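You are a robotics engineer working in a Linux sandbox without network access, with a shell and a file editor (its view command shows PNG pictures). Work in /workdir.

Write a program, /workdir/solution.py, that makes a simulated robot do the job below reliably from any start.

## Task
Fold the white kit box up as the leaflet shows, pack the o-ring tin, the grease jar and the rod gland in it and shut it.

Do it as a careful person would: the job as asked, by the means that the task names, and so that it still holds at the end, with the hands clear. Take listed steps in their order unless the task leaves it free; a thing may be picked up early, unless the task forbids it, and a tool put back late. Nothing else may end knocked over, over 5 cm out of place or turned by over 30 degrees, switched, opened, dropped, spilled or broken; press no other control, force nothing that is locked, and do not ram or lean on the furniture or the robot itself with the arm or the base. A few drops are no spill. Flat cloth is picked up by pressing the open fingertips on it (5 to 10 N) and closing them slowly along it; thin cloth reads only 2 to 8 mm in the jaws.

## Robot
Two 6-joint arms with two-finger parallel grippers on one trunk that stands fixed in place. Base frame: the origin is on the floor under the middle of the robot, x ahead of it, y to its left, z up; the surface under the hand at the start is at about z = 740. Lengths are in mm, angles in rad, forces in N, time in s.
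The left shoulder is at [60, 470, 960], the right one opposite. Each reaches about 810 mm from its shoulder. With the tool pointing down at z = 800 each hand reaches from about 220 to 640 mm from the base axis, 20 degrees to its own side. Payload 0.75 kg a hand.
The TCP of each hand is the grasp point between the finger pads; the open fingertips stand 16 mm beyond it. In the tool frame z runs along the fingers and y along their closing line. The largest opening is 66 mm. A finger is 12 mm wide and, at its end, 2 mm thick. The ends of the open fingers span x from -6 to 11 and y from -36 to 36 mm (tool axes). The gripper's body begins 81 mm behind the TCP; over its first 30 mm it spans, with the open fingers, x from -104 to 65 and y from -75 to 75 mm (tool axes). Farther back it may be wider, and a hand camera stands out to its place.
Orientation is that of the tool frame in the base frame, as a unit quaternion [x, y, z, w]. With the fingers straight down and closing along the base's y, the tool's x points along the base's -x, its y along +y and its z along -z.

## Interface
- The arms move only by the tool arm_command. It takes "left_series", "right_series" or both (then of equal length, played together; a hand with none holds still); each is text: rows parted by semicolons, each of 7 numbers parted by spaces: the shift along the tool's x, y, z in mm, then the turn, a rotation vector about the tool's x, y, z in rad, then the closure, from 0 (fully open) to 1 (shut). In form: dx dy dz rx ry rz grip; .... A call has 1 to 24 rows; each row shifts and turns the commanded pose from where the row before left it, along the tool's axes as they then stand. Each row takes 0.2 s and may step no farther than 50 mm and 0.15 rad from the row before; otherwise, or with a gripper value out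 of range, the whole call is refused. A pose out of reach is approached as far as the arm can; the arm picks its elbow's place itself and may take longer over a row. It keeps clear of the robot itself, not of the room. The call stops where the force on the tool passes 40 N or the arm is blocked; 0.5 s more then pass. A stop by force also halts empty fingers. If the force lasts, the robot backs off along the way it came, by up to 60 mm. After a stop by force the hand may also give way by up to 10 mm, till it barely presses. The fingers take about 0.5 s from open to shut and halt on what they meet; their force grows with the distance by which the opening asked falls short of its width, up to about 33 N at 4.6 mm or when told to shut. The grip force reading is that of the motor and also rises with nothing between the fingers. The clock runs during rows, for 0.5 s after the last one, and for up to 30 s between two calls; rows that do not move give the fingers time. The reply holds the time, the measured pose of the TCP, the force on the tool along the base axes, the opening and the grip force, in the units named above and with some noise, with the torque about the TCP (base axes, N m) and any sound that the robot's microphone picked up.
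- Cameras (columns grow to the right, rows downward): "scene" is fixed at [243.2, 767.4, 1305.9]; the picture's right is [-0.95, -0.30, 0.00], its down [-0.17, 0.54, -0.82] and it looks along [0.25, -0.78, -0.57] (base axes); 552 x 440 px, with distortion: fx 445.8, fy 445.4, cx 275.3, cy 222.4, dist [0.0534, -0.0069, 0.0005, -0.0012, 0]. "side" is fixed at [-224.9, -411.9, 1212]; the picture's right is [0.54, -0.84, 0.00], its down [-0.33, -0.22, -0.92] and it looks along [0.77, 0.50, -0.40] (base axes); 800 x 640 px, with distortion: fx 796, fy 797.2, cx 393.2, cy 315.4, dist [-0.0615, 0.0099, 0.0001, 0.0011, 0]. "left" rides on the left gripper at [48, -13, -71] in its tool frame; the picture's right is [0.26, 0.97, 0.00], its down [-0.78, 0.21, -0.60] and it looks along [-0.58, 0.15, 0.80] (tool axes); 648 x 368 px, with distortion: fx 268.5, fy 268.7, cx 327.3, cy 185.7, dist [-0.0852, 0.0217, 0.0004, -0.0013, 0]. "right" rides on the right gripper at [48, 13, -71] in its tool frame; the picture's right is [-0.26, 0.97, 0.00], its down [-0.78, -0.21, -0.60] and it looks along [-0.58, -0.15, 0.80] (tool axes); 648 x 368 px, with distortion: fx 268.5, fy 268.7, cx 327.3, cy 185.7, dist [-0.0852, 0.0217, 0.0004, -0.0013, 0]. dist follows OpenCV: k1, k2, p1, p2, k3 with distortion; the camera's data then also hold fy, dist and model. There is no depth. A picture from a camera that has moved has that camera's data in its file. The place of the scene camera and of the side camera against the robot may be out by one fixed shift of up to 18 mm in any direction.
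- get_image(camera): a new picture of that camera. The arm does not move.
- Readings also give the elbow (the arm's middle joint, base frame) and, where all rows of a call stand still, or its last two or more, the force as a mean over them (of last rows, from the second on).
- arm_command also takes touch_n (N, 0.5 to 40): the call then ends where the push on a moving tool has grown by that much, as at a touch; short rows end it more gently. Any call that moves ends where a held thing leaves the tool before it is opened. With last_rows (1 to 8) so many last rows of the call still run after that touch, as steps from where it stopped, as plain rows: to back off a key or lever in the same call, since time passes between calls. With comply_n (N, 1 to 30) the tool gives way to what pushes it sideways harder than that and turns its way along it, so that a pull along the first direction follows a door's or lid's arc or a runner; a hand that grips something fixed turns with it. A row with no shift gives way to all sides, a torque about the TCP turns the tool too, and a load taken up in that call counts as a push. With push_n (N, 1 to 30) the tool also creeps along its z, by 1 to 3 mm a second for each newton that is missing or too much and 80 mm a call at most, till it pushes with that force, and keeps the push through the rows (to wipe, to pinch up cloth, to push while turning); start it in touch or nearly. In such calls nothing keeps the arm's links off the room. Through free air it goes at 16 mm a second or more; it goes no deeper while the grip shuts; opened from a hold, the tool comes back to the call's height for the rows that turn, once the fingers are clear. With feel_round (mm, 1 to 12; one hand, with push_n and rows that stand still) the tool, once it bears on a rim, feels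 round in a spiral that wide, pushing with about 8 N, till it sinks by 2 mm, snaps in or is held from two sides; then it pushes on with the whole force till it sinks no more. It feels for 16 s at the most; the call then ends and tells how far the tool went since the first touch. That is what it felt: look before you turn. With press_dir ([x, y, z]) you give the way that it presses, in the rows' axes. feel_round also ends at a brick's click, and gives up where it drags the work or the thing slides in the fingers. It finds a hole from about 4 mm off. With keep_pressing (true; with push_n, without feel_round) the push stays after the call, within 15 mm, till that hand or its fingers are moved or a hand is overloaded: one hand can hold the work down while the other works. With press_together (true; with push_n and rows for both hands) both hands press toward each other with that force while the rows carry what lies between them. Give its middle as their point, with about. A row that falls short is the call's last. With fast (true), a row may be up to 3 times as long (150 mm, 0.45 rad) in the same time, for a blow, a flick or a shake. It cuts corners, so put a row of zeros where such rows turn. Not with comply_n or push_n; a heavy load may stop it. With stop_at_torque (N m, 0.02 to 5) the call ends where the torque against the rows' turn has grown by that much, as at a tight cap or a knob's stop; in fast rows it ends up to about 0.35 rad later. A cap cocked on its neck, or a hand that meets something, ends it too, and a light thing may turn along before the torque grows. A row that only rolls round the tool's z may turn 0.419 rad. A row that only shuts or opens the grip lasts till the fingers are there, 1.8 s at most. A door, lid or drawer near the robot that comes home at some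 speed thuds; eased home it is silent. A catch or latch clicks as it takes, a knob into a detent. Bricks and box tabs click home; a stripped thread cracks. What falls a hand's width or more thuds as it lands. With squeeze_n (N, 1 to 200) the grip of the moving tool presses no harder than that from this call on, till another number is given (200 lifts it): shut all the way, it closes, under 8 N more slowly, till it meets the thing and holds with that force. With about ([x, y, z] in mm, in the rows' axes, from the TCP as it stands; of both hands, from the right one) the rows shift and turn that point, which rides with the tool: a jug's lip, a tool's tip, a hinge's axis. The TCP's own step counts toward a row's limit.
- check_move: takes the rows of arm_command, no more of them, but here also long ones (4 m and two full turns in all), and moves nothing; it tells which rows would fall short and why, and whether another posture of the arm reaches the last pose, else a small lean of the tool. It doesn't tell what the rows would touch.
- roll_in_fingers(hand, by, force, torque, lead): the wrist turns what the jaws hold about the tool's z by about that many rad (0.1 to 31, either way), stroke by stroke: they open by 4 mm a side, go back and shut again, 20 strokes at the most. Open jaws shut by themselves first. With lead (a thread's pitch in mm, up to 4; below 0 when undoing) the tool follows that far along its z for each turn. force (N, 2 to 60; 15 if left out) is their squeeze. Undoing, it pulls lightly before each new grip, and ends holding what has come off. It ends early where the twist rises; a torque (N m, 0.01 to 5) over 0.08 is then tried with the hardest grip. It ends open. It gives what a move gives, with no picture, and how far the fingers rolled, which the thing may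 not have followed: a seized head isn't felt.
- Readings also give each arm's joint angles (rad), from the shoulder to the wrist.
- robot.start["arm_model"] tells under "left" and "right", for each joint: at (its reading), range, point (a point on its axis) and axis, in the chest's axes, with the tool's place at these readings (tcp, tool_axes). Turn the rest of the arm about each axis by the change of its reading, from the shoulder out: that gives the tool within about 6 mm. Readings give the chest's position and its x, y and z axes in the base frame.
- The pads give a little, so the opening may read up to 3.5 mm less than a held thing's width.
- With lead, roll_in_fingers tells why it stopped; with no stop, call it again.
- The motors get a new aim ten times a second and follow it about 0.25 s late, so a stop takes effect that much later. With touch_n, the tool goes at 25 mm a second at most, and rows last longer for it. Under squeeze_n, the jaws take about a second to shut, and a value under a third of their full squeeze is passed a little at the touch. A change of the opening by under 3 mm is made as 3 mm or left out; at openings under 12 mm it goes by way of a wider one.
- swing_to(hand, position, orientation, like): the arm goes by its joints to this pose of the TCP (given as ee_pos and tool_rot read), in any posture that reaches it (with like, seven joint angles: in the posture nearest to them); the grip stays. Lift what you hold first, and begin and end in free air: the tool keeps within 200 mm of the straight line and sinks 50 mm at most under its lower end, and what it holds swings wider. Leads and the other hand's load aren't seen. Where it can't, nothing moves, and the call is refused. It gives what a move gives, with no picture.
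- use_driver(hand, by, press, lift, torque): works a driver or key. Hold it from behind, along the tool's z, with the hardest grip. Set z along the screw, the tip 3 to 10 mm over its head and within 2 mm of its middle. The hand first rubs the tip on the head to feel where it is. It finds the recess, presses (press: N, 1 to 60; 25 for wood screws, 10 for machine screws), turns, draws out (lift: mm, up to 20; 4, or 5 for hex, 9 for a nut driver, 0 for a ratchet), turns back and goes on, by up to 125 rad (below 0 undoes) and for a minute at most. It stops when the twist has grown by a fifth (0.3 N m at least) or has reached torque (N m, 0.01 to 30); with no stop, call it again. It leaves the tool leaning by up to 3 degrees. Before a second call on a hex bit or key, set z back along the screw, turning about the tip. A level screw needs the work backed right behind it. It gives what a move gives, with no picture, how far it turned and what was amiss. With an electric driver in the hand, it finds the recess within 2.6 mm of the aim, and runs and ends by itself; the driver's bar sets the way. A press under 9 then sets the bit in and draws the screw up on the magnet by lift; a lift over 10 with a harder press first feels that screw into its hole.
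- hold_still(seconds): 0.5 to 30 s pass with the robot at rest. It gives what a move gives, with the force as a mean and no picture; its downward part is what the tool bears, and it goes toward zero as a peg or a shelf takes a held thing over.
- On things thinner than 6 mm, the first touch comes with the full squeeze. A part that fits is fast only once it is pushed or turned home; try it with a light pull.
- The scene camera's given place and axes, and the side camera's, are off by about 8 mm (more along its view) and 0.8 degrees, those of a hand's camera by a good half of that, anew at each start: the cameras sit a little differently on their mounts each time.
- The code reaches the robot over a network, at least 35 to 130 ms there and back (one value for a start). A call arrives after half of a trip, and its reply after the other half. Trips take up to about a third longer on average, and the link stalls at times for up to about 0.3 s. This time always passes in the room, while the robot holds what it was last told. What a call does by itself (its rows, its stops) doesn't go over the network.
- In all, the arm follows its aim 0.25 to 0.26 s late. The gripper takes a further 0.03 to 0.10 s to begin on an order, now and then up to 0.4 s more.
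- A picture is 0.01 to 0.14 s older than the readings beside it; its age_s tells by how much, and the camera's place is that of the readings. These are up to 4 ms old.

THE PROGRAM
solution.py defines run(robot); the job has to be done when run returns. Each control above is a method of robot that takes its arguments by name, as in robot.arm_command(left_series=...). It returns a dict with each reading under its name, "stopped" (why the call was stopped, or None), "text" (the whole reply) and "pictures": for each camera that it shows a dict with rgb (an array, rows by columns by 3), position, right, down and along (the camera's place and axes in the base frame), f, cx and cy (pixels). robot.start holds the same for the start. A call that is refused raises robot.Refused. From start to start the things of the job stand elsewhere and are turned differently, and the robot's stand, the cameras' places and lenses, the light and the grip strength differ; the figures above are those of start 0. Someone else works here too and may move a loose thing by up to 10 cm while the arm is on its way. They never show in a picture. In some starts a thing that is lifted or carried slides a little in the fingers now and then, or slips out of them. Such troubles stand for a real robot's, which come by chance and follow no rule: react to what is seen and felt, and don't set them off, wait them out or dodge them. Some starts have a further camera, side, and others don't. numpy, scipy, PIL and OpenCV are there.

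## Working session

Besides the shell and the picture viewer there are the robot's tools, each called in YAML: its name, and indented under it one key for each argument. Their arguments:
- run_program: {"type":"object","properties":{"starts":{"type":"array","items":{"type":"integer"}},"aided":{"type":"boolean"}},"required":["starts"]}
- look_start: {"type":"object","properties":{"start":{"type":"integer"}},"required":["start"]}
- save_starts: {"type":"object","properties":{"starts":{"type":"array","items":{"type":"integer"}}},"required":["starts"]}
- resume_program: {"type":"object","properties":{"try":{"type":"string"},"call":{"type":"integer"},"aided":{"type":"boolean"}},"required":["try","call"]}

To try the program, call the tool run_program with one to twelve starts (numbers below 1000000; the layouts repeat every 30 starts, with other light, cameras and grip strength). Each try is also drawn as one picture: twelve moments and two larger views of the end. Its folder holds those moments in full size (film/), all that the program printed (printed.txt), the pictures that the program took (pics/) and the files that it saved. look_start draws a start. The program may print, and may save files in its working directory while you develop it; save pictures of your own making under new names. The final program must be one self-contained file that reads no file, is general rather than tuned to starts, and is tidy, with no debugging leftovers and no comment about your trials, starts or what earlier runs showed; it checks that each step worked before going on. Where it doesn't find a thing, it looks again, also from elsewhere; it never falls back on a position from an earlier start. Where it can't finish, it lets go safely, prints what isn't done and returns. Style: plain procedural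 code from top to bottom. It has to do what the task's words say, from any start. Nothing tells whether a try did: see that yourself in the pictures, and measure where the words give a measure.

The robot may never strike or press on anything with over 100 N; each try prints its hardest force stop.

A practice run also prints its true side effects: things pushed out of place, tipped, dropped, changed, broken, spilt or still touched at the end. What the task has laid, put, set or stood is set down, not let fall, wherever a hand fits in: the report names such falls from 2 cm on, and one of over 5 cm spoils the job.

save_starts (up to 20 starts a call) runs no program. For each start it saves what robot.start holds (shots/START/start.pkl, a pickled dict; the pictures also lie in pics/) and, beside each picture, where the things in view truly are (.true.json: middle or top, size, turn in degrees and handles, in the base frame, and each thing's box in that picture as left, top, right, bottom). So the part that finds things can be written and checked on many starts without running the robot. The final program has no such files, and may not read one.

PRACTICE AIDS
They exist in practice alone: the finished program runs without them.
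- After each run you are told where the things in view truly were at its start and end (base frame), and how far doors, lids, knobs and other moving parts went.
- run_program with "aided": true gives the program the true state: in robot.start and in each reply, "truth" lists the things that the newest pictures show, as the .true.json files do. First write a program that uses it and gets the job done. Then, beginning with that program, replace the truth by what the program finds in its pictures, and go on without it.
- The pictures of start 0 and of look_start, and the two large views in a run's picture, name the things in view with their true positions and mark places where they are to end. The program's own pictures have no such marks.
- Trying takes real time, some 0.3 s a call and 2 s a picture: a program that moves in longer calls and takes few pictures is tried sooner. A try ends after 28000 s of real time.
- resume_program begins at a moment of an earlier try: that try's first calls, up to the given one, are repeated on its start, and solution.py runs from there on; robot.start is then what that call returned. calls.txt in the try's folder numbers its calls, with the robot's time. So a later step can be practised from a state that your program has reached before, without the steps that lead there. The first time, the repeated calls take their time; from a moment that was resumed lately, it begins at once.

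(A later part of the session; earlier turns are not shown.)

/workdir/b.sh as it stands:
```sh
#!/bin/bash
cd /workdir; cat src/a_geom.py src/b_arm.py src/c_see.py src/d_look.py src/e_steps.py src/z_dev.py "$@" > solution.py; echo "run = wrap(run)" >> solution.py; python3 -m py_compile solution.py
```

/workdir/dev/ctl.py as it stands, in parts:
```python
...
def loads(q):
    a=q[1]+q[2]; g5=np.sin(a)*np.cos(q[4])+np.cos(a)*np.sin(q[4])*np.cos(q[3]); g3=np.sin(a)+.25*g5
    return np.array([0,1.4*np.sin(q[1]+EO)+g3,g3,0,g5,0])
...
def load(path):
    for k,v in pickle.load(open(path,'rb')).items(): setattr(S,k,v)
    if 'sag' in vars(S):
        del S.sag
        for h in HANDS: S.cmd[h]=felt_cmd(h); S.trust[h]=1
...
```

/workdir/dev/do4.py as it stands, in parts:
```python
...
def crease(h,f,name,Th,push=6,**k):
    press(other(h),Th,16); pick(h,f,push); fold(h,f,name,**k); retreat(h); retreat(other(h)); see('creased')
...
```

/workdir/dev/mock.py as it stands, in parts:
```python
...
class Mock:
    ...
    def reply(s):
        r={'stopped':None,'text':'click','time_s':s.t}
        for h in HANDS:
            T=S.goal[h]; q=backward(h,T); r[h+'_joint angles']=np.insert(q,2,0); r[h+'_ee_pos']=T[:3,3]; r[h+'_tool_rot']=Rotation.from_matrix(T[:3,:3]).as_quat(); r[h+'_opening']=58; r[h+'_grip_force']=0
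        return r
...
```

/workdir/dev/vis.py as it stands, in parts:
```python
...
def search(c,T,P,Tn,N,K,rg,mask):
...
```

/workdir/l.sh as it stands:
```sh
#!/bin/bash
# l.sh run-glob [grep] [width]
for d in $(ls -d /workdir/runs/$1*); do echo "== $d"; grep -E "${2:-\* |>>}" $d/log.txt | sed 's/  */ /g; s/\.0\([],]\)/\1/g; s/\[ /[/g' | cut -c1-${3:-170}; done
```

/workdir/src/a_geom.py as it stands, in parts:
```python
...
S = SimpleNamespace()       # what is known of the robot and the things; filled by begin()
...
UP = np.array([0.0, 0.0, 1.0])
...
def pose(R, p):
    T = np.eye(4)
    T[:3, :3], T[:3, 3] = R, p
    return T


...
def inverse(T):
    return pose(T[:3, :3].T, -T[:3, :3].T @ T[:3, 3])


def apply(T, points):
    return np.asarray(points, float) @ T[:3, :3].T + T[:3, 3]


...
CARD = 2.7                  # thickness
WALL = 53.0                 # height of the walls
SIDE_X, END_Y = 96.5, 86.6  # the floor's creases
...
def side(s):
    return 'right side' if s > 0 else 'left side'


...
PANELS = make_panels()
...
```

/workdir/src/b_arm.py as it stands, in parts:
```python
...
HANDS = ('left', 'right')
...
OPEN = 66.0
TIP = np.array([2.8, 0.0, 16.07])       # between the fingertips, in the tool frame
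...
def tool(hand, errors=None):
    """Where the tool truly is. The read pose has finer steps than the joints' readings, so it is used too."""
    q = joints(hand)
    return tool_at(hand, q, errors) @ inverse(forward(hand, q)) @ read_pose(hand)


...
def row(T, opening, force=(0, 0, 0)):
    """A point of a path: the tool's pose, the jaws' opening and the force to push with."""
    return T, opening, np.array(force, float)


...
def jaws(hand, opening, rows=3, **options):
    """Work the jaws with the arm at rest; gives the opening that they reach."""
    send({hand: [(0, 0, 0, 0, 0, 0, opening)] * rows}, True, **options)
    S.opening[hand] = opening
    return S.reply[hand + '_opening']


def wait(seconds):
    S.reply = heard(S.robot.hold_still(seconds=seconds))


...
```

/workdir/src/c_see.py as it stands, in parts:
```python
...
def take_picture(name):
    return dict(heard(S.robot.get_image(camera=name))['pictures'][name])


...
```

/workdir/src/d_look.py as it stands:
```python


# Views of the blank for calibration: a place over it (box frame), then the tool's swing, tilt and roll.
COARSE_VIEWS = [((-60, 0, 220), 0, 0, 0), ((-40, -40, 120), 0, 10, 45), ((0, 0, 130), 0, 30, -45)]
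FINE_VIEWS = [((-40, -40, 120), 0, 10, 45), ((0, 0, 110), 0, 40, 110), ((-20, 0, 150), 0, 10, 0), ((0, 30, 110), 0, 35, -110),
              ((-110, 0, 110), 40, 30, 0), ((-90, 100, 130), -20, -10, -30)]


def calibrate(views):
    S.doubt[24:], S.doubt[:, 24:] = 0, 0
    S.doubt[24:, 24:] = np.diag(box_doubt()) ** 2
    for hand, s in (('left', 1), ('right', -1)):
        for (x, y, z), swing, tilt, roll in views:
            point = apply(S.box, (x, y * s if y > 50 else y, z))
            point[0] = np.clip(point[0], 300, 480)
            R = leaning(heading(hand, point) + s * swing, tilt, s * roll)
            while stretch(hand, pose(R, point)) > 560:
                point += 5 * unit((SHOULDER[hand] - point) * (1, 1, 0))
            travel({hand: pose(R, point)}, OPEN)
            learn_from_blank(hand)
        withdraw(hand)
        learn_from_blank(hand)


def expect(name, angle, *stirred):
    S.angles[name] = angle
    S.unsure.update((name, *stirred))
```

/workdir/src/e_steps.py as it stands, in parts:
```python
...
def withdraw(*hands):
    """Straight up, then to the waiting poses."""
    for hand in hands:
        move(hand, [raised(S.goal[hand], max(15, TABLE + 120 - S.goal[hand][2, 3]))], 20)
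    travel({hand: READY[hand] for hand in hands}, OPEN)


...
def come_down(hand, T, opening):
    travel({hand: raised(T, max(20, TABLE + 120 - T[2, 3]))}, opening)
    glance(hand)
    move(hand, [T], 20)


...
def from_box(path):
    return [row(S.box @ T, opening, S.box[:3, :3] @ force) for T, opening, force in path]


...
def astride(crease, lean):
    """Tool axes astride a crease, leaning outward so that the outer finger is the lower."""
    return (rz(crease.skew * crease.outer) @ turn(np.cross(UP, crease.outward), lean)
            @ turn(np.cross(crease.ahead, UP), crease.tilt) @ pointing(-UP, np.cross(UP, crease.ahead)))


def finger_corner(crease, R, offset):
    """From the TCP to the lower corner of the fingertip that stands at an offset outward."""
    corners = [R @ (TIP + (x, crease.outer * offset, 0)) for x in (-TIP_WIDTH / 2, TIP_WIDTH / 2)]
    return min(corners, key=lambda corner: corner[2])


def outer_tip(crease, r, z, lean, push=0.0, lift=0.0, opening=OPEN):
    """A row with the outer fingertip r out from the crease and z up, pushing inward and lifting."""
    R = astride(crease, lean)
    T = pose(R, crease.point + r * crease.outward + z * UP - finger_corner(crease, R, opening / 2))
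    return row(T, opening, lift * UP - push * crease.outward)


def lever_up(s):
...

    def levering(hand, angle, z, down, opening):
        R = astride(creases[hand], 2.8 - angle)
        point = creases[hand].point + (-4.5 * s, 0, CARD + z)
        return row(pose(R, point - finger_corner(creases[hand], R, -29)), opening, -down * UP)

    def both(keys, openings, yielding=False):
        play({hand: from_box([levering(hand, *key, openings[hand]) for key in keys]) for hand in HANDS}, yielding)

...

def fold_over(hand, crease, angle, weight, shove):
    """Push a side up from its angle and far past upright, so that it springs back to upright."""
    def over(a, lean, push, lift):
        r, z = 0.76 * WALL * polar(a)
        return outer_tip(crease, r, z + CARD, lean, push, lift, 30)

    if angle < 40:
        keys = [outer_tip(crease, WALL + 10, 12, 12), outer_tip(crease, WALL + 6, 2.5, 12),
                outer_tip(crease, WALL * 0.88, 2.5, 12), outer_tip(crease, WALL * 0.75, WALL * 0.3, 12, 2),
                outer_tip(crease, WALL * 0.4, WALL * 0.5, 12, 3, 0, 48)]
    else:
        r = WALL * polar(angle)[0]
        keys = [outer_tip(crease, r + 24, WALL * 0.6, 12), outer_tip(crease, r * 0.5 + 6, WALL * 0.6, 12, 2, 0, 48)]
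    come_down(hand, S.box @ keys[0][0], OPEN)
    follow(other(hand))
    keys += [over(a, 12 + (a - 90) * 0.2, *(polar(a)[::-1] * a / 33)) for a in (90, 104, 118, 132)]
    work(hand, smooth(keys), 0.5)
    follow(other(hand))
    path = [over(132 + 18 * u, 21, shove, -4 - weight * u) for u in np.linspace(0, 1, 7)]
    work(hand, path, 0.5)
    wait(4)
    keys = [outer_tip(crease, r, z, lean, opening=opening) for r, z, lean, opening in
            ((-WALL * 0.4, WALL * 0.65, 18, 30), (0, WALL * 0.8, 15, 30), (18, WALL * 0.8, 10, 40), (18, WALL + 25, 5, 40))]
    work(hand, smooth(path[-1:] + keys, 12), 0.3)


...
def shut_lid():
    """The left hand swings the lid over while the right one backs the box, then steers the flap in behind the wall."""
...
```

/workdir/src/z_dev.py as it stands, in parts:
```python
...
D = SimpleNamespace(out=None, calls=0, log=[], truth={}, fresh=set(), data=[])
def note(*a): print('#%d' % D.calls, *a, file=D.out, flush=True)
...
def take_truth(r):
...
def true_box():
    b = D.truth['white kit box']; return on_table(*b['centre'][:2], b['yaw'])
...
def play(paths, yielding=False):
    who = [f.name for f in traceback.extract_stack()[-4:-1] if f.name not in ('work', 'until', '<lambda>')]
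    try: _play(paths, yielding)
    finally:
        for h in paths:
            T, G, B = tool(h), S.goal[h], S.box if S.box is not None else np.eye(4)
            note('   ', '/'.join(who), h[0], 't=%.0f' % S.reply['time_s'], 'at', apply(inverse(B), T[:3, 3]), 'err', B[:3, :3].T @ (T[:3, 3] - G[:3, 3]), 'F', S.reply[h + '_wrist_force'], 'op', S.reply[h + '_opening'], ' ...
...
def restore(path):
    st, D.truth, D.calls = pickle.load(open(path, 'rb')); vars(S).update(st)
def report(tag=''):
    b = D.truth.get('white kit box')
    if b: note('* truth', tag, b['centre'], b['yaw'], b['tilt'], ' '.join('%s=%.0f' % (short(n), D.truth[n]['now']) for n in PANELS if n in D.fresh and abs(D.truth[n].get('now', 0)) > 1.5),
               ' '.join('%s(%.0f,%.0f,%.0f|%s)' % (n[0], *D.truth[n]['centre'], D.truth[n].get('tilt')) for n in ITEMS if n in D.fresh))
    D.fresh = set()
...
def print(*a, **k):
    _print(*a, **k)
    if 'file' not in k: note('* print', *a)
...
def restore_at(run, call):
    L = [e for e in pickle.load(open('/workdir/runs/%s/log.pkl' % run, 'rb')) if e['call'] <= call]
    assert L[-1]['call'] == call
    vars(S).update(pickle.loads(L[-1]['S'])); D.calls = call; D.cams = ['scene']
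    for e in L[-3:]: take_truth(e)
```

run_program:
  starts: [21,0,3,9]
  aided: true

```text
start 21: the program ran to its end; ended at 1129 s after 637 calls; force stops 0; side effects: none; picture: runs/060_start21/film.png
truly, at the start (base frame, mm): white kit box middle [454.0, 95.0, 741.0], turned -18.0 degrees; o-ring tin middle [531.0, -234.0, 751.0], turned -166.0 degrees; white kit box inside top [455.0, 96.0, 743.0], turned -18.0 degrees; grease jar middle [319.0, -153.0, 752.0], turned -102.0 degrees; rod gland middle [395.0, -343.0, 751.0], turned 75.0 degrees; white kit box inner wall middle [400.0, -69.0, 741.0], turned to -0.0 degrees (shut 90.0, open 0.0); white kit box wall top middle [409.0, -41.0, 741.0], turned to -0.0 degrees (shut 90.0, open 0.0); white kit box left front ear middle [302.0, 26.0, 741.0], turned to -0.0 degrees (shut 90.0, open 0.0); white kit box front wall middle [419.0, -13.0, 741.0], turned to -0.0 degrees (shut 90.0, open 0.0); white kit box left side middle [338.0, 133.0, 741.0], turned to 0.0 degrees (shut 90.0, open 0.0); white kit box right front ear middle [536.0, -51.0, 741.0], turned to -0.0 degrees (shut 90.0, open 0.0); white kit box left back ear middle [373.0, 240.0, 741.0], turned to 0.0 degrees (shut 90.0, open 0.0); white kit box back wall middle [490.0, 202.0, 741.0], turned to -0.0 degrees (shut 90.0, open 0.0); white kit box right side middle [571.0, 56.0, 741.0], turned to 0.0 degrees (shut 90.0, open 0.0); white kit box left lid wing middle [418.0, 343.0, 741.0], turned to 0.0 degrees (shut 90.0, open 0.0)
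truly, at the end (base frame, mm): white kit box middle [363.0, -5.0, 741.0], turned -16.0 degrees; o-ring tin middle [314.0, -2.0, 754.0], turned 149.0 degrees; white kit box inside top [363.0, -3.0, 743.0], turned -16.0 degrees; grease jar middle [373.0, 4.0, 755.0], turned -139.0 degrees; rod gland middle [412.0, -31.0, 754.0], turned 38.0 degrees; white kit box wall top middle [340.0, -85.0, 795.0], turned to 88.7 degrees (shut 90.0, open 0.0); white kit box front wall middle [339.0, -88.0, 768.0], turned to 89.5 degrees (shut 90.0, open 0.0); white kit box inner wall middle [341.0, -81.0, 769.0], turned to 90.5 degrees (shut 90.0, open 0.0); white kit box lid flap middle [342.0, -77.0, 771.0], turned to 86.9 degrees (shut 90.0, open 0.0); white kit box left front ear middle [275.0, -67.0, 768.0], turned to 89.6 degrees (shut 90.0, open 0.0); white kit box right front ear middle [405.0, -103.0, 768.0], turned to 89.6 degrees (shut 90.0, open 0.0); white kit box lid middle [365.0, 2.0, 794.0], turned to 92.9 degrees (shut 90.0, open 0.0); white kit box left lid wing middle [275.0, 24.0, 773.0], turned to 88.5 degrees (shut 90.0, open 0.0); white kit box left side middle [270.0, 22.0, 768.0], turned to 89.9 degrees (shut 90.0, open 0.0); white kit box right lid wing middle [453.0, -26.0, 773.0], turned to 88.1 degrees (shut 90.0, open 0.0); white kit box right side middle [456.0, -31.0, 768.0], turned to 89.8 degrees (shut 90.0, open 0.0)
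truly, parts that move: white kit box inner wall turns from 90 (shut) to 0 (open) degrees: -0 at the start, -0 to 108.6 on the way, 90.5 at the end; white kit box wall top turns from 90 (shut) to 0 (open) degrees: -0 at the start, -0.3 to 97.8 on the way, 88.7 at the end; white kit box left front ear turns from 90 (shut) to 0 (open) degrees: -0 at the start, -37.4 to 156.4 on the way, 89.6 at the end; white kit box front wall turns from 90 (shut) to 0 (open) degrees: -0 at the start, -0.3 to 90.5 on the way, 89.5 at the end; white kit box left side turns from 90 (shut) to 0 (open) degrees: 0 at the start, 0 to 149.3 on the way, 89.9 at the end; white kit box right front ear turns from 90 (shut) to 0 (open) degrees: -0 at the start, -68.8 to 156.3 on the way, 89.6 at the end; white kit box left back ear turns from 90 (shut) to 0 (open) degrees: 0 at the start, -37.3 to 157.1 on the way, 89.6 at the end; white kit box back wall turns from 90 (shut) to 0 (open) degrees: -0 at the start, -2.8 to 88.2 on the way, 31.6 at the end
The box is folded, packed and shut.

start 0: the program ran to its end; ended at 1225 s after 686 calls; force stops 0; side effects: none; picture: runs/060_start0/film.png
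truly, at the start (base frame, mm): white kit box middle [455.0, 49.0, 741.0], turned 8.0 degrees; o-ring tin middle [486.0, -245.0, 751.0], turned 2.0 degrees; white kit box inside top [455.0, 51.0, 743.0], turned 8.0 degrees; grease jar middle [586.0, -260.0, 752.0], turned -37.0 degrees; rod gland middle [350.0, -176.0, 751.0], turned -132.0 degrees; white kit box left side middle [333.0, 32.0, 741.0], turned to 0.0 degrees (shut 90.0, open 0.0); white kit box left back ear middle [318.0, 143.0, 741.0], turned to 0.0 degrees (shut 90.0, open 0.0); white kit box inner wall middle [479.0, -122.0, 741.0], turned to -0.0 degrees (shut 90.0, open 0.0); white kit box back wall middle [439.0, 161.0, 741.0], turned to -0.0 degrees (shut 90.0, open 0.0); white kit box left front ear middle [349.0, -80.0, 741.0], turned to -0.0 degrees (shut 90.0, open 0.0); white kit box wall top middle [475.0, -93.0, 741.0], turned to -0.0 degrees (shut 90.0, open 0.0); white kit box left lid wing middle [312.0, 256.0, 741.0], turned to 0.0 degrees (shut 90.0, open 0.0); white kit box front wall middle [470.0, -63.0, 741.0], turned to -0.0 degrees (shut 90.0, open 0.0); white kit box lid middle [424.0, 268.0, 741.0], turned to 0.0 degrees (shut 90.0, open 0.0); white kit box right side middle [577.0, 66.0, 741.0], turned to 0.0 degrees (shut 90.0, open 0.0); white kit box right back ear middle [561.0, 177.0, 741.0], turned to 0.0 degrees (shut 90.0, open 0.0)
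truly, at the end (base frame, mm): white kit box middle [364.0, -7.0, 741.0], turned -16.0 degrees; o-ring tin middle [315.0, -5.0, 754.0], turned -41.0 degrees; white kit box inside top [365.0, -6.0, 743.0], turned -16.0 degrees; grease jar middle [372.0, 2.0, 755.0], turned -74.0 degrees; rod gland middle [413.0, -34.0, 754.0], turned 179.0 degrees; white kit box wall top middle [342.0, -88.0, 795.0], turned to 84.9 degrees (shut 90.0, open 0.0); white kit box front wall middle [341.0, -91.0, 768.0], turned to 89.5 degrees (shut 90.0, open 0.0); white kit box inner wall middle [343.0, -84.0, 769.0], turned to 94.3 degrees (shut 90.0, open 0.0); white kit box lid flap middle [344.0, -80.0, 771.0], turned to 86.9 degrees (shut 90.0, open 0.0); white kit box left front ear middle [277.0, -70.0, 768.0], turned to 89.6 degrees (shut 90.0, open 0.0); white kit box right front ear middle [407.0, -106.0, 768.0], turned to 89.6 degrees (shut 90.0, open 0.0); white kit box lid middle [366.0, 0.0, 794.0], turned to 92.9 degrees (shut 90.0, open 0.0); white kit box left lid wing middle [276.0, 21.0, 773.0], turned to 89.2 degrees (shut 90.0, open 0.0); white kit box left side middle [271.0, 19.0, 768.0], turned to 89.6 degrees (shut 90.0, open 0.0); white kit box right lid wing middle [455.0, -28.0, 773.0], turned to 88.0 degrees (shut 90.0, open 0.0); white kit box right side middle [457.0, -33.0, 768.0], turned to 89.6 degrees (shut 90.0, open 0.0)
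truly, parts that move: white kit box left side turns from 90 (shut) to 0 (open) degrees: 0 at the start, 0 to 159.4 on the way, 89.6 at the end; white kit box left back ear turns from 90 (shut) to 0 (open) degrees: 0 at the start, -72.9 to 156.6 on the way, 89.2 at the end; white kit box inner wall turns from 90 (shut) to 0 (open) degrees: -0 at the start, -0.1 to 109.4 on the way, 94.3 at the end; white kit box back wall turns from 90 (shut) to 0 (open) degrees: -0 at the start, -3.2 to 88.6 on the way, 31.8 at the end; white kit box left front ear turns from 90 (shut) to 0 (open) degrees: -0 at the start, -72.9 to 156.8 on the way, 89.6 at the end; white kit box wall top turns from 90 (shut) to 0 (open) degrees: -0 at the start, -0.4 to 98.3 on the way, 84.9 at the end; white kit box left lid wing turns from 90 (shut) to 0 (open) degrees: 0 at the start, 0 to 153.4 on the way, 89.2 at the end; white kit box front wall turns from 90 (shut) to 0 (open) degrees: -0 at the start, -0.2 to 90.5 on the way, 89.5 at the end
The box is folded, packed and shut.

start 3: the program ran to its end; ended at 1361 s after 742 calls; force stops 2, the hardest at 40 N; side effects: none; picture: runs/060_start3/film.png
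truly, at the start (base frame, mm): white kit box middle [405.0, 93.0, 741.0], turned 8.0 degrees; o-ring tin middle [538.0, -180.0, 751.0], turned -177.0 degrees; white kit box inside top [405.0, 94.0, 743.0], turned 8.0 degrees; grease jar middle [359.0, -160.0, 752.0], turned 95.0 degrees; rod gland middle [637.0, -136.0, 751.0], turned 161.0 degrees; white kit box inner wall middle [431.0, -78.0, 741.0], turned to -0.0 degrees (shut 90.0, open 0.0); white kit box left side middle [284.0, 74.0, 741.0], turned to 0.0 degrees (shut 90.0, open 0.0); white kit box wall top middle [426.0, -49.0, 741.0], turned to -0.0 degrees (shut 90.0, open 0.0); white kit box left front ear middle [300.0, -37.0, 741.0], turned to -0.0 degrees (shut 90.0, open 0.0); white kit box front wall middle [422.0, -19.0, 741.0], turned to -0.0 degrees (shut 90.0, open 0.0); white kit box left back ear middle [267.0, 186.0, 741.0], turned to 0.0 degrees (shut 90.0, open 0.0); white kit box back wall middle [389.0, 205.0, 741.0], turned to -0.0 degrees (shut 90.0, open 0.0); white kit box right front ear middle [544.0, -1.0, 741.0], turned to -0.0 degrees (shut 90.0, open 0.0); white kit box left lid wing middle [261.0, 298.0, 741.0], turned to 0.0 degrees (shut 90.0, open 0.0); white kit box right side middle [527.0, 111.0, 741.0], turned to 0.0 degrees (shut 90.0, open 0.0); white kit box lid middle [373.0, 311.0, 741.0], turned to 0.0 degrees (shut 90.0, open 0.0)
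truly, at the end (base frame, mm): white kit box middle [401.0, -20.0, 741.0], turned -19.0 degrees; o-ring tin middle [345.0, -28.0, 754.0], turned 46.0 degrees; white kit box inside top [402.0, -18.0, 743.0], turned -19.0 degrees; grease jar middle [405.0, -24.0, 755.0], turned 32.0 degrees; rod gland middle [434.0, -89.0, 754.0], turned 153.0 degrees; white kit box wall top middle [374.0, -99.0, 795.0], turned to 88.6 degrees (shut 90.0, open 0.0); white kit box left front ear middle [311.0, -78.0, 767.0], turned to 89.6 degrees (shut 90.0, open 0.0); white kit box front wall middle [373.0, -102.0, 768.0], turned to 89.5 degrees (shut 90.0, open 0.0); white kit box inner wall middle [376.0, -95.0, 769.0], turned to 90.6 degrees (shut 90.0, open 0.0); white kit box left lid wing middle [344.0, 101.0, 866.0], turned to 89.4 degrees (shut 90.0, open 0.0); white kit box lid flap middle [430.0, 67.0, 951.0], turned to 70.6 degrees (shut 90.0, open 0.0); white kit box right front ear middle [439.0, -120.0, 768.0], turned to 89.6 degrees (shut 90.0, open 0.0); white kit box lid middle [438.0, 91.0, 863.0], turned to 43.2 degrees (shut 90.0, open 0.0); white kit box left side middle [310.0, 11.0, 768.0], turned to 91.4 degrees (shut 90.0, open 0.0); white kit box right side middle [493.0, -51.0, 768.0], turned to 89.1 degrees (shut 90.0, open 0.0); white kit box left back ear middle [365.0, 80.0, 767.0], turned to 89.7 degrees (shut 90.0, open 0.0)
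truly, parts that move: white kit box inner wall turns from 90 (shut) to 0 (open) degrees: -0 at the start, -0 to 109.4 on the way, 90.6 at the end; white kit box left side turns from 90 (shut) to 0 (open) degrees: 0 at the start, 0 to 158.3 on the way, 91.4 at the end; white kit box wall top turns from 90 (shut) to 0 (open) degrees: -0 at the start, -0.3 to 98.3 on the way, 88.6 at the end; white kit box left front ear turns from 90 (shut) to 0 (open) degrees: -0 at the start, -69 to 156.6 on the way, 89.6 at the end; white kit box front wall turns from 90 (shut) to 0 (open) degrees: -0 at the start, -0.6 to 90.5 on the way, 89.5 at the end; white kit box left back ear turns from 90 (shut) to 0 (open) degrees: 0 at the start, -68.9 to 156 on the way, 89.7 at the end; white kit box back wall turns from 90 (shut) to 0 (open) degrees: -0 at the start, -4 to 89.9 on the way, 49.9 at the end; white kit box right front ear turns from 90 (shut) to 0 (open) degrees: -0 at the start, -67.9 to 156 on the way, 89.6 at the end
making room for the blank: the jaws missed the o-ring tin; trying again
shutting the lid: the lid does not go down; trying again
shutting the lid: the lid does not go down; trying again
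shutting the lid: stopped in row 3 (left hand): the force on the tool passed its limit at 40 N (the readings are from after the stop); the commanded pose is now the measured one; trying again
shutting the lid: stopped in row 18 (left hand): the force on the tool passed its limit at 40 N (the readings are from after the stop); the commanded pose is now the measured one; trying again
Not done: shutting the lid, and the steps after it.

start 9: the program ran to its end; ended at 1101 s after 598 calls; force stops 0; side effects: none; picture: runs/060_start9/film.png
truly, at the start (base frame, mm): white kit box middle [426.0, 88.0, 741.0], turned 15.0 degrees; o-ring tin middle [428.0, -270.0, 751.0], turned 169.0 degrees; white kit box inside top [426.0, 89.0, 743.0], turned 15.0 degrees; grease jar middle [597.0, -193.0, 752.0], turned -136.0 degrees; rod gland middle [559.0, -109.0, 751.0], turned -141.0 degrees; white kit box left side middle [307.0, 56.0, 741.0], turned to 0.0 degrees (shut 90.0, open 0.0); white kit box left front ear middle [337.0, -53.0, 741.0], turned to -0.0 degrees (shut 90.0, open 0.0); white kit box left back ear middle [278.0, 165.0, 741.0], turned to 0.0 degrees (shut 90.0, open 0.0); white kit box inner wall middle [471.0, -79.0, 741.0], turned to -0.0 degrees (shut 90.0, open 0.0); white kit box wall top middle [463.0, -50.0, 741.0], turned to -0.0 degrees (shut 90.0, open 0.0); white kit box front wall middle [456.0, -22.0, 741.0], turned to -0.0 degrees (shut 90.0, open 0.0); white kit box back wall middle [397.0, 197.0, 741.0], turned to -0.0 degrees (shut 90.0, open 0.0); white kit box left lid wing middle [259.0, 276.0, 741.0], turned to 0.0 degrees (shut 90.0, open 0.0); white kit box right side middle [545.0, 120.0, 741.0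], turned to 0.0 degrees (shut 90.0, open 0.0); white kit box lid middle [369.0, 302.0, 741.0], turned to 0.0 degrees (shut 90.0, open 0.0); white kit box right front ear middle [574.0, 11.0, 741.0], turned to -0.0 degrees (shut 90.0, open 0.0)
truly, at the end (base frame, mm): white kit box middle [364.0, -8.0, 741.0], turned -15.0 degrees; o-ring tin middle [316.0, -5.0, 754.0], turned 125.0 degrees; white kit box inside top [365.0, -6.0, 743.0], turned -15.0 degrees; grease jar middle [370.0, 4.0, 755.0], turned -178.0 degrees; rod gland middle [414.0, -31.0, 754.0], turned -133.0 degrees; white kit box wall top middle [343.0, -89.0, 795.0], turned to 86.3 degrees (shut 90.0, open 0.0); white kit box front wall middle [342.0, -92.0, 768.0], turned to 89.5 degrees (shut 90.0, open 0.0); white kit box inner wall middle [344.0, -85.0, 769.0], turned to 92.9 degrees (shut 90.0, open 0.0); white kit box left front ear middle [278.0, -71.0, 768.0], turned to 89.6 degrees (shut 90.0, open 0.0); white kit box lid flap middle [345.0, -80.0, 770.0], turned to 86.5 degrees (shut 90.0, open 0.0); white kit box right front ear middle [408.0, -106.0, 768.0], turned to 89.6 degrees (shut 90.0, open 0.0); white kit box lid middle [366.0, -1.0, 793.0], turned to 93.3 degrees (shut 90.0, open 0.0); white kit box left lid wing middle [276.0, 20.0, 772.0], turned to 89.1 degrees (shut 90.0, open 0.0); white kit box left side middle [271.0, 17.0, 768.0], turned to 90.0 degrees (shut 90.0, open 0.0); white kit box right lid wing middle [455.0, -28.0, 772.0], turned to 88.5 degrees (shut 90.0, open 0.0); white kit box right side middle [458.0, -33.0, 768.0], turned to 89.6 degrees (shut 90.0, open 0.0)
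truly, parts that move: white kit box left side turns from 90 (shut) to 0 (open) degrees: 0 at the start, 0 to 159.4 on the way, 90 at the end; white kit box left front ear turns from 90 (shut) to 0 (open) degrees: -0 at the start, -73 to 156.9 on the way, 89.6 at the end; white kit box left back ear turns from 90 (shut) to 0 (open) degrees: 0 at the start, -73 to 156.8 on the way, 89.4 at the end; white kit box inner wall turns from 90 (shut) to 0 (open) degrees: -0 at the start, -0 to 109.3 on the way, 92.9 at the end; white kit box wall top turns from 90 (shut) to 0 (open) degrees: -0 at the start, -0.3 to 98.4 on the way, 86.3 at the end; white kit box front wall turns from 90 (shut) to 0 (open) degrees: -0 at the start, -0.1 to 90.5 on the way, 89.5 at the end; white kit box back wall turns from 90 (shut) to 0 (open) degrees: -0 at the start, -3.2 to 89 on the way, 31.9 at the end; white kit box left lid wing turns from 90 (shut) to 0 (open) degrees: 0 at the start, 0 to 153.2 on the way, 89.1 at the end
The box is folded, packed and shut.
```

```bash
cd /workdir; ./l.sh 060 '\* (print|lever|pinched|seat|pressed|end|crash)|>>' 150
```

```text
== /workdir/runs/060_start0
#108 * pinched [54.6, 52.7]
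#111 * lever {'left': 51.4, 'right': 52.9}
#181 * pinched [58.4, 53.1]
#184 * lever {'left': 42.8, 'right': 41.9}
#205 * pinched [57.3, 54.4]
#208 * lever {'left': 42.4, 'right': 41.3}
#229 * pinched [57.5, 55.6]
#232 * lever {'left': 44, 'right': 41.1}
#253 * pinched [57.1, 54.4]
#256 * lever {'left': 42.8, 'right': 43.8}
#277 * pinched [56.7, 51.2]
#280 * lever {'left': 44.3, 'right': 48.5}
#477 * seat True 13.0 0.0 0
#480 * seat True 13.2 0.8 0
#485 * pressed 0
#497 * seat True 13.2 0.5 0
#500 * seat True 13.0 0.1 0
#504 >> ['heard: click, click']
#505 * pressed 2
#686 * print The box is folded, packed and shut.
#686 * end sim 1225 real 766 Sun Dec 27 09:54:00 2026
== /workdir/runs/060_start21
#142 * pinched [56.1, 53.9]
#144 >> ['stopped in row 5 (right hand): the held thing left the tool; the commanded pose is now the measured one']
#145 * lever {'left': 43.4, 'right': 43.9}
#166 * pinched [52.6, 52.8]
#169 * lever {'left': 50.6, 'right': 51.4}
#224 * pinched [56.9, 55.8]
#227 * lever {'left': 43.4, 'right': 42.5}
#248 * pinched [53.5, 52.8]
#251 * lever {'left': 50.6, 'right': 50.4}
#448 * seat True 13.0 0.0 0
#449 >> ['heard: click, click']
#451 * seat True 13.2 0.5 2
#456 * pressed 2
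#637 * print The box is folded, packed and shut.
#637 * end sim 1128 real 694 Sun Dec 27 09:54:00 2026
== /workdir/runs/060_start3
#34 * print making room for the blank: the jaws missed the o-ring tin; trying again
#159 * pinched [52.8, 56]
#162 * lever {'left': 42.9, 'right': 42.0}
#183 * pinched [57, 55.7]
#186 * lever {'left': 53.8, 'right': 50.9}
#241 * pinched [57.6, 56]
#244 * lever {'left': 42.3, 'right': 42.9}
#265 * pinched [54.4, 53.8]
#268 * lever {'left': 42.6, 'right': 43.2}
#289 * pinched [55.4, 51.8]
#292 * lever {'left': 49.6, 'right': 50.3}
#489 * seat True 13.4 0.3 0
#490 >> ['heard: click, click']
#492 * seat True 13.1 0.0 2
#497 * pressed 2
#667 * print shutting the lid: the lid does not go down; trying again
#693 * print shutting the lid: the lid does not go down; trying again
#711 >> ['stopped in row 3 (left hand): the force on the tool passed its limit at 40 N (the readings are from after the stop); the commanded pose is n
#711 * print shutting the lid: stopped in row 3 (left hand): the force on the tool passed its limit at 40 N (the readings are from after the stop); th
#730 >> ['stopped in row 18 (left hand): the force on the tool passed its limit at 40 N (the readings are from after the stop); the commanded pose is 
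#730 * print shutting the lid: stopped in row 18 (left hand): the force on the tool passed its limit at 40 N (the readings are from after the stop); t
#742 * print Not done: shutting the lid, and the steps after it.
#742 * end sim 1360 real 819 Sun Dec 27 09:53:56 2026
== /workdir/runs/060_start9
#127 * pinched [56.4, 56.2]
#130 * lever {'left': 55.5, 'right': 54.4}
#185 * pinched [56.4, 50.9]
#188 * lever {'left': 43, 'right': 43.6}
#209 * pinched [56, 55.7]
#212 * lever {'left': 50.2, 'right': 50.6}
#409 * seat True 13.1 0.1 0
#412 * seat True 13.1 0.0 0
#416 >> ['heard: click, click']
#417 * pressed 2
#598 * print The box is folded, packed and shut.
#598 * end sim 1101 real 651 Sun Dec 27 09:53:58 2026
```

```bash
cd /workdir; grep -E "\* truth|lag" runs/060_start3/log.txt | tail -12 | sed 's/  */ /g' | cut -c1-230; grep -E "lag" runs/060_start{0,9,21}/log.txt; grep -E "^#6(4[5-9]|5[0-9]|6[0-9]) " runs/060_start3/log.txt | sed 's/  */ /g' | cut -c1-160 | tail -22
```

```text
#627 * truth items [363.0, -9.0, 741.0] -15.0 0 fw=90 wt=87 iw=92 lf=69 rs=90 rfe=90 rlw=88 ls=90 lbe=89 lfe=90 llw=89 o(314,-8,754|0) g(372,1,755|0) r(457,-285,751|0)
#630 * truth look [363.0, -9.0, 741.0] -15.0 0 fw=90 wt=87 iw=92 lf=69 rs=90 rfe=90 rlw=88 ls=90 lfe=90 llw=89 o(314,-8,754|0) g(372,1,755|0) r(457,-285,751|0)
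#634 * truth items [363.0, -9.0, 741.0] -15.0 0 fw=90 wt=87 iw=92 lf=69 rs=90 rfe=90 rlw=88 ls=90 lbe=89 lfe=90 llw=89 o(314,-8,754|0) g(372,1,755|0) r(457,-285,751|0)
#636 * truth below [363.0, -9.0, 741.0] -15.0 0 fw=90 wt=87 iw=92 lf=69 rs=90 rbe=89 rfe=90 rlw=88 ls=90 lfe=90 llw=89 o(314,-8,754|0) g(372,1,755|0) r(457,-285,751|0)
#650 * truth items [363.0, -9.0, 741.0] -15.0 0 fw=90 wt=87 iw=92 lf=69 rs=90 rfe=90 rlw=88 ls=90 lbe=89 lfe=90 llw=89 o(314,-8,754|0) g(372,1,755|0) r(411,-32,754|0)
#653 * truth look [363.0, -9.0, 741.0] -15.0 0 fw=90 wt=87 iw=92 lf=69 rs=90 rfe=90 rlw=88 ls=90 lfe=90 llw=89 o(314,-8,754|0) g(372,1,755|0) r(411,-32,754|0)
#667 lag 25.976604378081674
#679 * truth look [368.0, -7.0, 741.0] -15.0 0 fw=90 wt=92 iw=87 l=41 lf=70 rs=90 rfe=90 rlw=88 ls=90 lfe=90 llw=89 o(318,-7,754|0) g(377,2,755|0) r(416,-32,754|0)
#693 lag 26.303294998358183
#705 * truth look [385.0, -7.0, 741.0] -15.0 0 fw=90 wt=94 iw=85 l=75 lf=94 rs=91 rfe=90 rlw=90 ls=91 lfe=90 llw=90 o(334,-8,754|0) g(393,0,755|0) r(432,-35,754|0)
#723 * truth look [388.0, -10.0, 741.0] -16.0 0 fw=90 wt=90 iw=90 l=44 lf=71 rs=89 rfe=90 ls=91 lbe=90 lfe=90 llw=89 o(332,-19,754|0) g(393,-12,755|0) r(424,-77,754|0)
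#742 * truth look [401.0, -20.0, 741.0] -19.0 0 fw=90 wt=89 iw=91 l=43 lf=71 rs=89 rfe=90 ls=91 lbe=90 lfe=90 llw=89 o(345,-28,754|0) g(405,-24,755|0) r(434,-89,754|0)
runs/060_start0/log.txt:#675 lag -6.276968331803232
runs/060_start9/log.txt:#587 lag -4.516557649738161
runs/060_start21/log.txt:#626 lag -4.924629496545549
#649 pack_and_check/find_items/travel r t=1182 at [ -27.1 -215.7 265.5] err [-0.9 -0.6 0.5] F [9.3, 10.6, 3.5] op 65.9 d 394
#650 * truth items [363.0, -9.0, 741.0] -15.0 0 fw=90 wt=87 iw=92 lf=69 rs=90 rfe=90 rlw=88 ls=90 lbe=89 lfe=90 llw=89 o(314,-8,754|0) g(372,1,755|0) r(411,-32,
#653 * truth look [363.0, -9.0, 741.0] -15.0 0 fw=90 wt=87 iw=92 lf=69 rs=90 rfe=90 rlw=88 ls=90 lfe=90 llw=89 o(314,-8,754|0) g(372,1,755|0) r(411,-32,754|0)
#653 * saved packed
#655 shut_lid/travel r t=1190 at [ 0.1 -132.9 112.5] err [ 0.1 -1.6 -0.5] F [0.4, 2.2, 4.5] op 65.9 d 304
#656 shut_lid/move r t=1193 at [ 1. -103.3 45.4] err [ 1. -0.8 0.3] F [-5.9, -9.3, 7.6] op 65.9 d 329
#657 shut_lid/travel l t=1195 at [-75.9 383.8 259.4] err [-1.3 1.1 -0.6] F [3.3, 0.0, 7.0] op 0.0 d 388
#658 shut_lid/travel l t=1199 at [ -0.6 326.6 89.2] err [-0.6 -1. -0. ] F [-14.2, 0.2, 6.5] op 0.0 d 444
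#659 shut_lid/move l t=1200 at [ 0.4 274.1 76.2] err [ 0.4 -0.4 1.8] F [6.6, 1.5, 2.6] op 0.0 d 434
#661 shut_lid l t=1207 at [ 2.9 -20.9 132.7] err [ 2.9 2.2 -0.9] F [-12.9, 17.6, 1.0] op 0.0 d 519
#661 * saved over
#662 shut_lid/move r t=1209 at [ 0.5 -136.2 98.9] err [ 0.5 -0.7 -2.3] F [-0.9, -0.8, -8.4] op 65.9 d 300
#663 shut_lid l t=1211 at [ 2.7 -27.9 121.7] err [2.7 1.6 0.5] F [-12.7, 16.4, 1.8] op 0.0 d 524
#664 shut_lid r t=1214 at [ 0.4 -75.2 90.8] err [ 0.4 -0.5 0. ] F [-8.0, -11.6, 4.8] op 65.9 d 351
#665 pack_and_shut/shut_lid l t=1216 at [ 4.2 -37.1 112.4] err [ 4.2 -0.5 10.8] F [-14.1, 21.4, 11.2] op 0.0 d 529
#665 pack_and_shut/shut_lid r t=1216 at [ 1.5 -85.1 68.9] err [ 1.5 -0.4 2.6] F [1.5, -0.8, 8.6] op 65.9 d 342
#666 shut_lid/move r t=1218 at [ 0.8 -113.9 49.8] err [ 0.8 -0.4 0.7] F [-6.4, -7.3, 7.6] op 65.9 d 319
#667 shut_lid l t=1220 at [ 8.2 -42.9 111.8] err [ 8.2 -3. 26. ] F [-15.3, 23.7, 20.8] op 0.0 d 532
#667 lag 25.976604378081674
#667 * print shutting the lid: the lid does not go down; trying again
#668 pack_and_shut/let_go l t=1221 at [ 8. -43.6 113. ] err [-0.3 -0.7 1.2] F [3.5, -3.5, -6.4] op 0.0 d 535
#669 let_go/move l t=1223 at [ 7.1 -15.1 159.1] err [ 0.5 0.2 -0.3] F [14.4, -18.5, -2.3] op 0.0 d 525
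```

```bash
cd /workdir; grep -E "^#(17[5-9]|18[0-9]) " runs/060_start0/log.txt | sed 's/  */ /g' | cut -c1-160; echo; grep -E "^#(12[3-9]|13[0-1]) " runs/060_start9/log.txt | sed 's/  */ /g' | cut -c1-160
```

```text
#175 lever_up/come_down/move r t=280 at [121.7 -75.4 29.4] err [-0.1 0.2 -1.6] F [4.4, 3.8, 4.3] op 65.5 d 557
#176 raise_side/lever_up/both l t=281 at [122.7 74.5 19.8] err [ 0.8 -0.4 0.7] F [12.3, -6.2, 12.7] op 65.3 d 532
#176 raise_side/lever_up/both r t=281 at [123.9 -75.9 20.1] err [ 2.1 -0.3 1. ] F [4.7, 1.1, 11.4] op 64.9 d 557
#179 raise_side/lever_up/both l t=285 at [123.1 74.6 19.7] err [ 1.3 -0.4 0.6] F [7.9, -3.1, 20.5] op 59.0 d 532
#179 raise_side/lever_up/both r t=285 at [124. -75.8 20.2] err [ 2.2 -0.2 1.1] F [-3.3, -0.8, 22.0] op 58.0 d 557
#181 * pinched [58.4, 53.1]
#182 raise_side/lever_up/both l t=300 at [105.1 74.4 26.6] err [-8.9 0. -2.1] F [8.6, -8.9, 10.4] op 42.4 d 475
#182 raise_side/lever_up/both r t=300 at [109.8 -78.2 26.6] err [-4.2 -3.2 -2.1] F [11.7, 11.1, 7.0] op 41.6 d 505
#183 raise_side/lever_up/both l t=301 at [99.2 73.9 29.6] err [-8.9 -0.1 -3.1] F [4.3, -10.6, 7.0] op 42.0 d 446
#183 raise_side/lever_up/both r t=301 at [104.6 -78.4 29.4] err [-3.5 -3.8 -3.3] F [12.5, 13.4, 5.0] op 41.2 d 478
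#184 * lever {'left': 42.8, 'right': 41.9}
#185 raise_side/lever_up/both l t=305 at [103.3 75.3 39.5] err [-4.9 1.3 -5.2] F [0.1, -1.0, -8.9] op 42.4 d 445
#185 raise_side/lever_up/both r t=305 at [106.2 -77. 41.5] err [-1.9 -2.3 -3.2] F [2.0, 1.8, -8.7] op 42.0 d 478
#188 lever_up/withdraw/move l t=309 at [106.8 73.9 120.3] err [-1.4 -0.1 0.3] F [-2.3, 1.7, -10.0] op 65.5 d 449
#189 lever_up/withdraw/move r t=310 at [108.4 -73.8 121.5] err [0.3 0.8 1.5] F [-0.8, -1.8, -9.0] op 65.9 d 481

#125 raise_side/lever_up/both l t=193 at [-124.3 76.5 19.2] err [-2.5 1.5 0.1] F [0.9, 2.5, 23.4] op 58.3 d 377
#125 raise_side/lever_up/both r t=193 at [-123.7 -75.3 19.6] err [-1.9 0.3 0.5] F [3.0, 3.8, 21.7] op 58.7 d 434
#127 * pinched [56.4, 56.2]
#128 raise_side/lever_up/both l t=208 at [-116.6 75.3 28.6] err [-2.6 0.8 -0. ] F [-13.4, 10.0, 22.3] op 55.3 d 432
#128 raise_side/lever_up/both r t=208 at [-117. -75.5 29. ] err [-3. -0.4 0.3] F [-12.4, -11.1, 21.6] op 54.5 d 487
#129 raise_side/lever_up/both l t=210 at [-110.7 74.6 32.7] err [-2.6 0.6 0.1] F [-12.6, 9.5, 21.5] op 54.5 d 466
#129 raise_side/lever_up/both r t=210 at [-111. -75.2 33. ] err [-2.9 -0.6 0.3] F [-14.4, -12.3, 22.9] op 53.4 d 518
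#130 * lever {'left': 55.5, 'right': 54.4}
#131 raise_side/lever_up/both l t=214 at [-107.3 73.8 44.3] err [ 0.8 -0.2 -0.4] F [9.4, -8.8, -9.4] op 55.7 d 465
#131 raise_side/lever_up/both r t=214 at [-107.5 -75.9 44.4] err [ 0.6 -1.2 -0.2] F [10.9, 11.2, -8.2] op 54.5 d 518
```

```bash
cd /workdir; cat > dev/lv.py <<'E'
import glob,pickle,re,sys
for f in sorted(glob.glob('/workdir/src/[a-e]_*.py')): exec(open(f).read())
np.set_printoptions(precision=1,suppress=True,linewidth=220)
for run_ in sorted(glob.glob('/workdir/runs/%s*'%sys.argv[1])):
    L=open(run_+'/log.txt').read().split('\n'); data=pickle.load(open(run_+'/data.pkl','rb')); log=pickle.load(open(run_+'/log.pkl','rb'))
    for i,l in enumerate(L):
        if '* pinched' not in l: continue
        call=int(l.split()[0][1:]); t=float(re.search(r't=(\d+)',L[i-1])[1]); e=[e for e in log if e['call']<call][-1]; vars(S).update(pickle.loads(e['S']))
        k=next(j for j,d in enumerate(data) if d['time_s']>t-.6); s=1 if apply(inverse(S.box),data[k]['left_ee_pos'])[0]>0 else -1
        out=''
        for h in HANDS:
            for j in (k,k+2,k+3):
                S.reply=data[j]; T=inverse(S.box)@tool(h); w=S.reply[h+'_opening']
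                P=np.array([min([apply(T,TIP+(x,u*w/2,0)) for x in(-4.9,4.9)],key=lambda p:p[2]) for u in(1,-1)]); P=P[np.argsort(P[:,0]*s)]
                out+=' [%.1f %.1f|%.1f %.1f]'%(P[0,0]*s-SIDE_X,P[0,2],P[1,0]*s-SIDE_X,P[1,2]) if j<k+3 else ' w%.0f ;'%w
        print(run_[-7:],call,s,out)
E
python3 dev/lv.py 060
```

```text
_start0 108 -1  [-4.2 2.6|53.8 -0.2] [-0.8 2.4|53.6 -0.1] w52 ; [-3.6 4.0|54.0 1.3] [1.4 3.6|53.9 1.2] w51 ;
_start0 181 1  [-3.6 3.2|55.2 0.6] [-3.1 3.0|55.1 0.6] w42 ; [-2.2 3.8|55.5 1.0] [0.6 3.3|53.5 0.9] w42 ;
_start0 205 1  [-3.6 3.2|54.8 0.5] [-2.5 3.2|54.6 0.7] w42 ; [-2.7 3.6|55.5 0.9] [-0.6 3.5|53.6 1.0] w41 ;
_start0 229 1  [-2.7 3.5|55.9 0.9] [-1.8 3.4|55.5 0.9] w44 ; [-2.3 3.5|55.3 0.7] [-1.1 3.6|54.3 1.1] w41 ;
_start0 253 1  [-3.4 3.5|54.8 0.9] [-2.2 3.3|54.7 0.8] w42 ; [-3.0 3.9|54.9 1.0] [-1.2 3.7|53.0 1.1] w43 ;
_start0 277 1  [-4.1 3.3|54.5 0.6] [-2.3 3.4|54.2 0.9] w44 ; [-3.1 3.4|55.1 0.7] [2.8 3.2|53.7 0.9] w48 ;
start21 142 -1  [-3.4 2.5|54.5 -0.1] [-1.7 2.5|54.2 0.1] w54 ; [-2.4 3.0|55.6 0.5] [1.1 3.0|54.9 0.7] w50 ;
start21 166 -1  [-2.6 2.6|55.0 -0.2] [2.1 2.3|54.5 -0.1] w51 ; [-3.3 2.9|54.8 0.4] [1.7 2.6|54.3 0.5] w51 ;
start21 224 1  [-4.3 2.9|53.5 0.1] [-3.5 2.8|53.2 0.3] w49 ; [-3.1 3.6|55.3 0.8] [-1.0 3.8|54.5 1.2] w49 ;
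start21 248 1  [-5.1 3.0|52.6 0.2] [-1.1 2.9|52.2 0.3] w51 ; [-4.3 3.6|53.7 0.8] [-0.5 3.6|52.1 1.0] w50 ;
_start3 159 -1  [-4.4 3.4|53.3 0.7] [0.3 3.2|52.9 0.7] w43 ; [-1.8 3.4|56.6 0.9] [0.3 2.9|56.1 0.6] w41 ;
_start3 183 -1  [-3.2 3.4|54.8 0.7] [-2.3 3.3|54.5 0.8] w56 ; [-2.5 3.4|55.5 0.9] [-0.3 3.0|55.2 0.8] w50 ;
_start3 241 1  [-2.6 3.3|55.8 0.8] [-2.2 3.4|55.2 0.9] w42 ; [-2.9 3.0|55.4 0.1] [-1.4 2.9|54.4 0.3] w40 ;
_start3 265 1  [-2.6 3.2|55.4 0.5] [1.0 3.3|55.2 0.7] w50 ; [-2.2 3.0|55.5 0.1] [0.4 2.8|54.0 0.1] w50 ;
_start3 289 1  [-3.2 3.4|54.5 0.8] [-1.0 3.5|54.2 0.9] w50 ; [-3.0 3.1|55.4 0.2] [0.8 3.1|52.4 0.6] w49 ;
_start9 127 -1  [-2.1 2.7|56.0 0.1] [-0.1 2.8|56.1 0.2] w55 ; [-2.9 3.1|55.6 0.5] [-0.1 2.9|55.9 0.4] w54 ;
_start9 185 1  [-4.4 3.4|53.7 0.7] [-2.7 3.3|53.5 0.8] w50 ; [-2.7 3.3|55.2 0.7] [1.9 2.9|52.6 0.7] w49 ;
_start9 209 1  [-4.8 3.1|53.3 0.3] [-2.3 3.2|53.5 0.6] w54 ; [-3.7 3.2|54.2 0.5] [-1.4 3.1|54.1 0.4] w50 ;
```

```bash
cd /workdir; python3 - <<'E'
s=open('src/e_steps.py').read()
a=s.index("    def levering(hand"); b=s.index("def fold_over(")
s=s[:a]+'''    def both(keys, yielding=False):
        play({hand: from_box([key(creases[hand], S.opening[hand]) for key in keys]) for hand in HANDS}, yielding)

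    def closing_in(r, z, lean, push=0.0, down=0.0):
        return lambda crease, opening: outer_tip(crease, r, z, lean, push, -down, 57)

    def levering(angle, z, down):
        def key(crease, opening):
            R = astride(crease, 2.8 - angle)
            return row(pose(R, crease.point + (-7 * s, 0, CARD + z) - finger_corner(crease, R, -28.5)), opening, -down * UP)
        return key

    for hand in HANDS:
        come_down(hand, S.box @ outer_tip(creases[hand], WALL + 6, 12, 6.5, opening=57)[0], 57)
    both([closing_in(WALL + 6, z, 6.5, 0, down) for z, down in ((7, 0), (3, 0), (0, 1), (0, 2))]
         + [closing_in(WALL + r, 0, 6.5, 2, 2) for r in (3, 0, -2, -3, -3)]
         + [closing_in(WALL - 3, 0, lean, 2, down) for lean, down in ((4.5, 2), (2.8, 4), (2.8, 8), (2.8, 13), (2.8, 13))])
    note('* down')
    for hand in HANDS:
        jaws(hand, 42, 1, squeeze_n=SQ)
    note('* pinched', [S.reply[hand + '_opening'] for hand in HANDS])
    for angles in (np.linspace(1, 21, 7), np.linspace(24, 34, 4)):
        both([levering(angle, 0, 13) for angle in angles], True)
        peek()
    wait(2)
    expect(side(s), 12)
    S.opening.update({hand: S.reply[hand + '_opening'] + 1 for hand in HANDS})
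    note('* lever', S.opening)
    both([levering(34, z, down) for z, down in ((0, 6), (0, 0), (5, 0), (12, 0))], True)
    for hand in HANDS:
        jaws(hand, OPEN, 1, squeeze_n=200)
    withdraw(*HANDS)


'''+s[b:]
open('src/e_steps.py','w').write(s)
s=open('src/z_dev.py').read()
s+='''
SQ = 11
def peek(cam='scene'):
    D.fresh = set(); take_picture(cam); report('peek')
def resume_from(run, call):
    restore_at(run, call); S.box = true_box()
    for e in pickle.load(open('/workdir/runs/%s/log.pkl' % run, 'rb')):
        if call - 3 < e['call'] <= call: take_truth(e)
    for n in PANELS:
        if n in D.fresh and n != 'floor': S.angles[n] = D.truth[n]['now']
'''
open('src/z_dev.py','w').write(s)
E
cat > dev/x3.py <<'E'
_w = work
def work(hand, path, *a, **k):
    _w(hand, path, *a, **k)
    D.fresh = set()
    for c in ('scene', 'left', 'right'): cv2.imwrite('s%d_%s.png' % (D.calls, c), take_picture(c)['rgb'][..., ::-1])
    report('w')
def run(robot):
    S.robot, S.reply = robot, robot.start; restore('/workdir/runs/060_start3/packed.pkl'); D.cams = ['scene']
    note('*', S.angles)
    try: shut_lid()
    except Failed as e: print(e)
E
./b.sh src/y_truth.py dev/x3.py
```

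```text
(no output)
```

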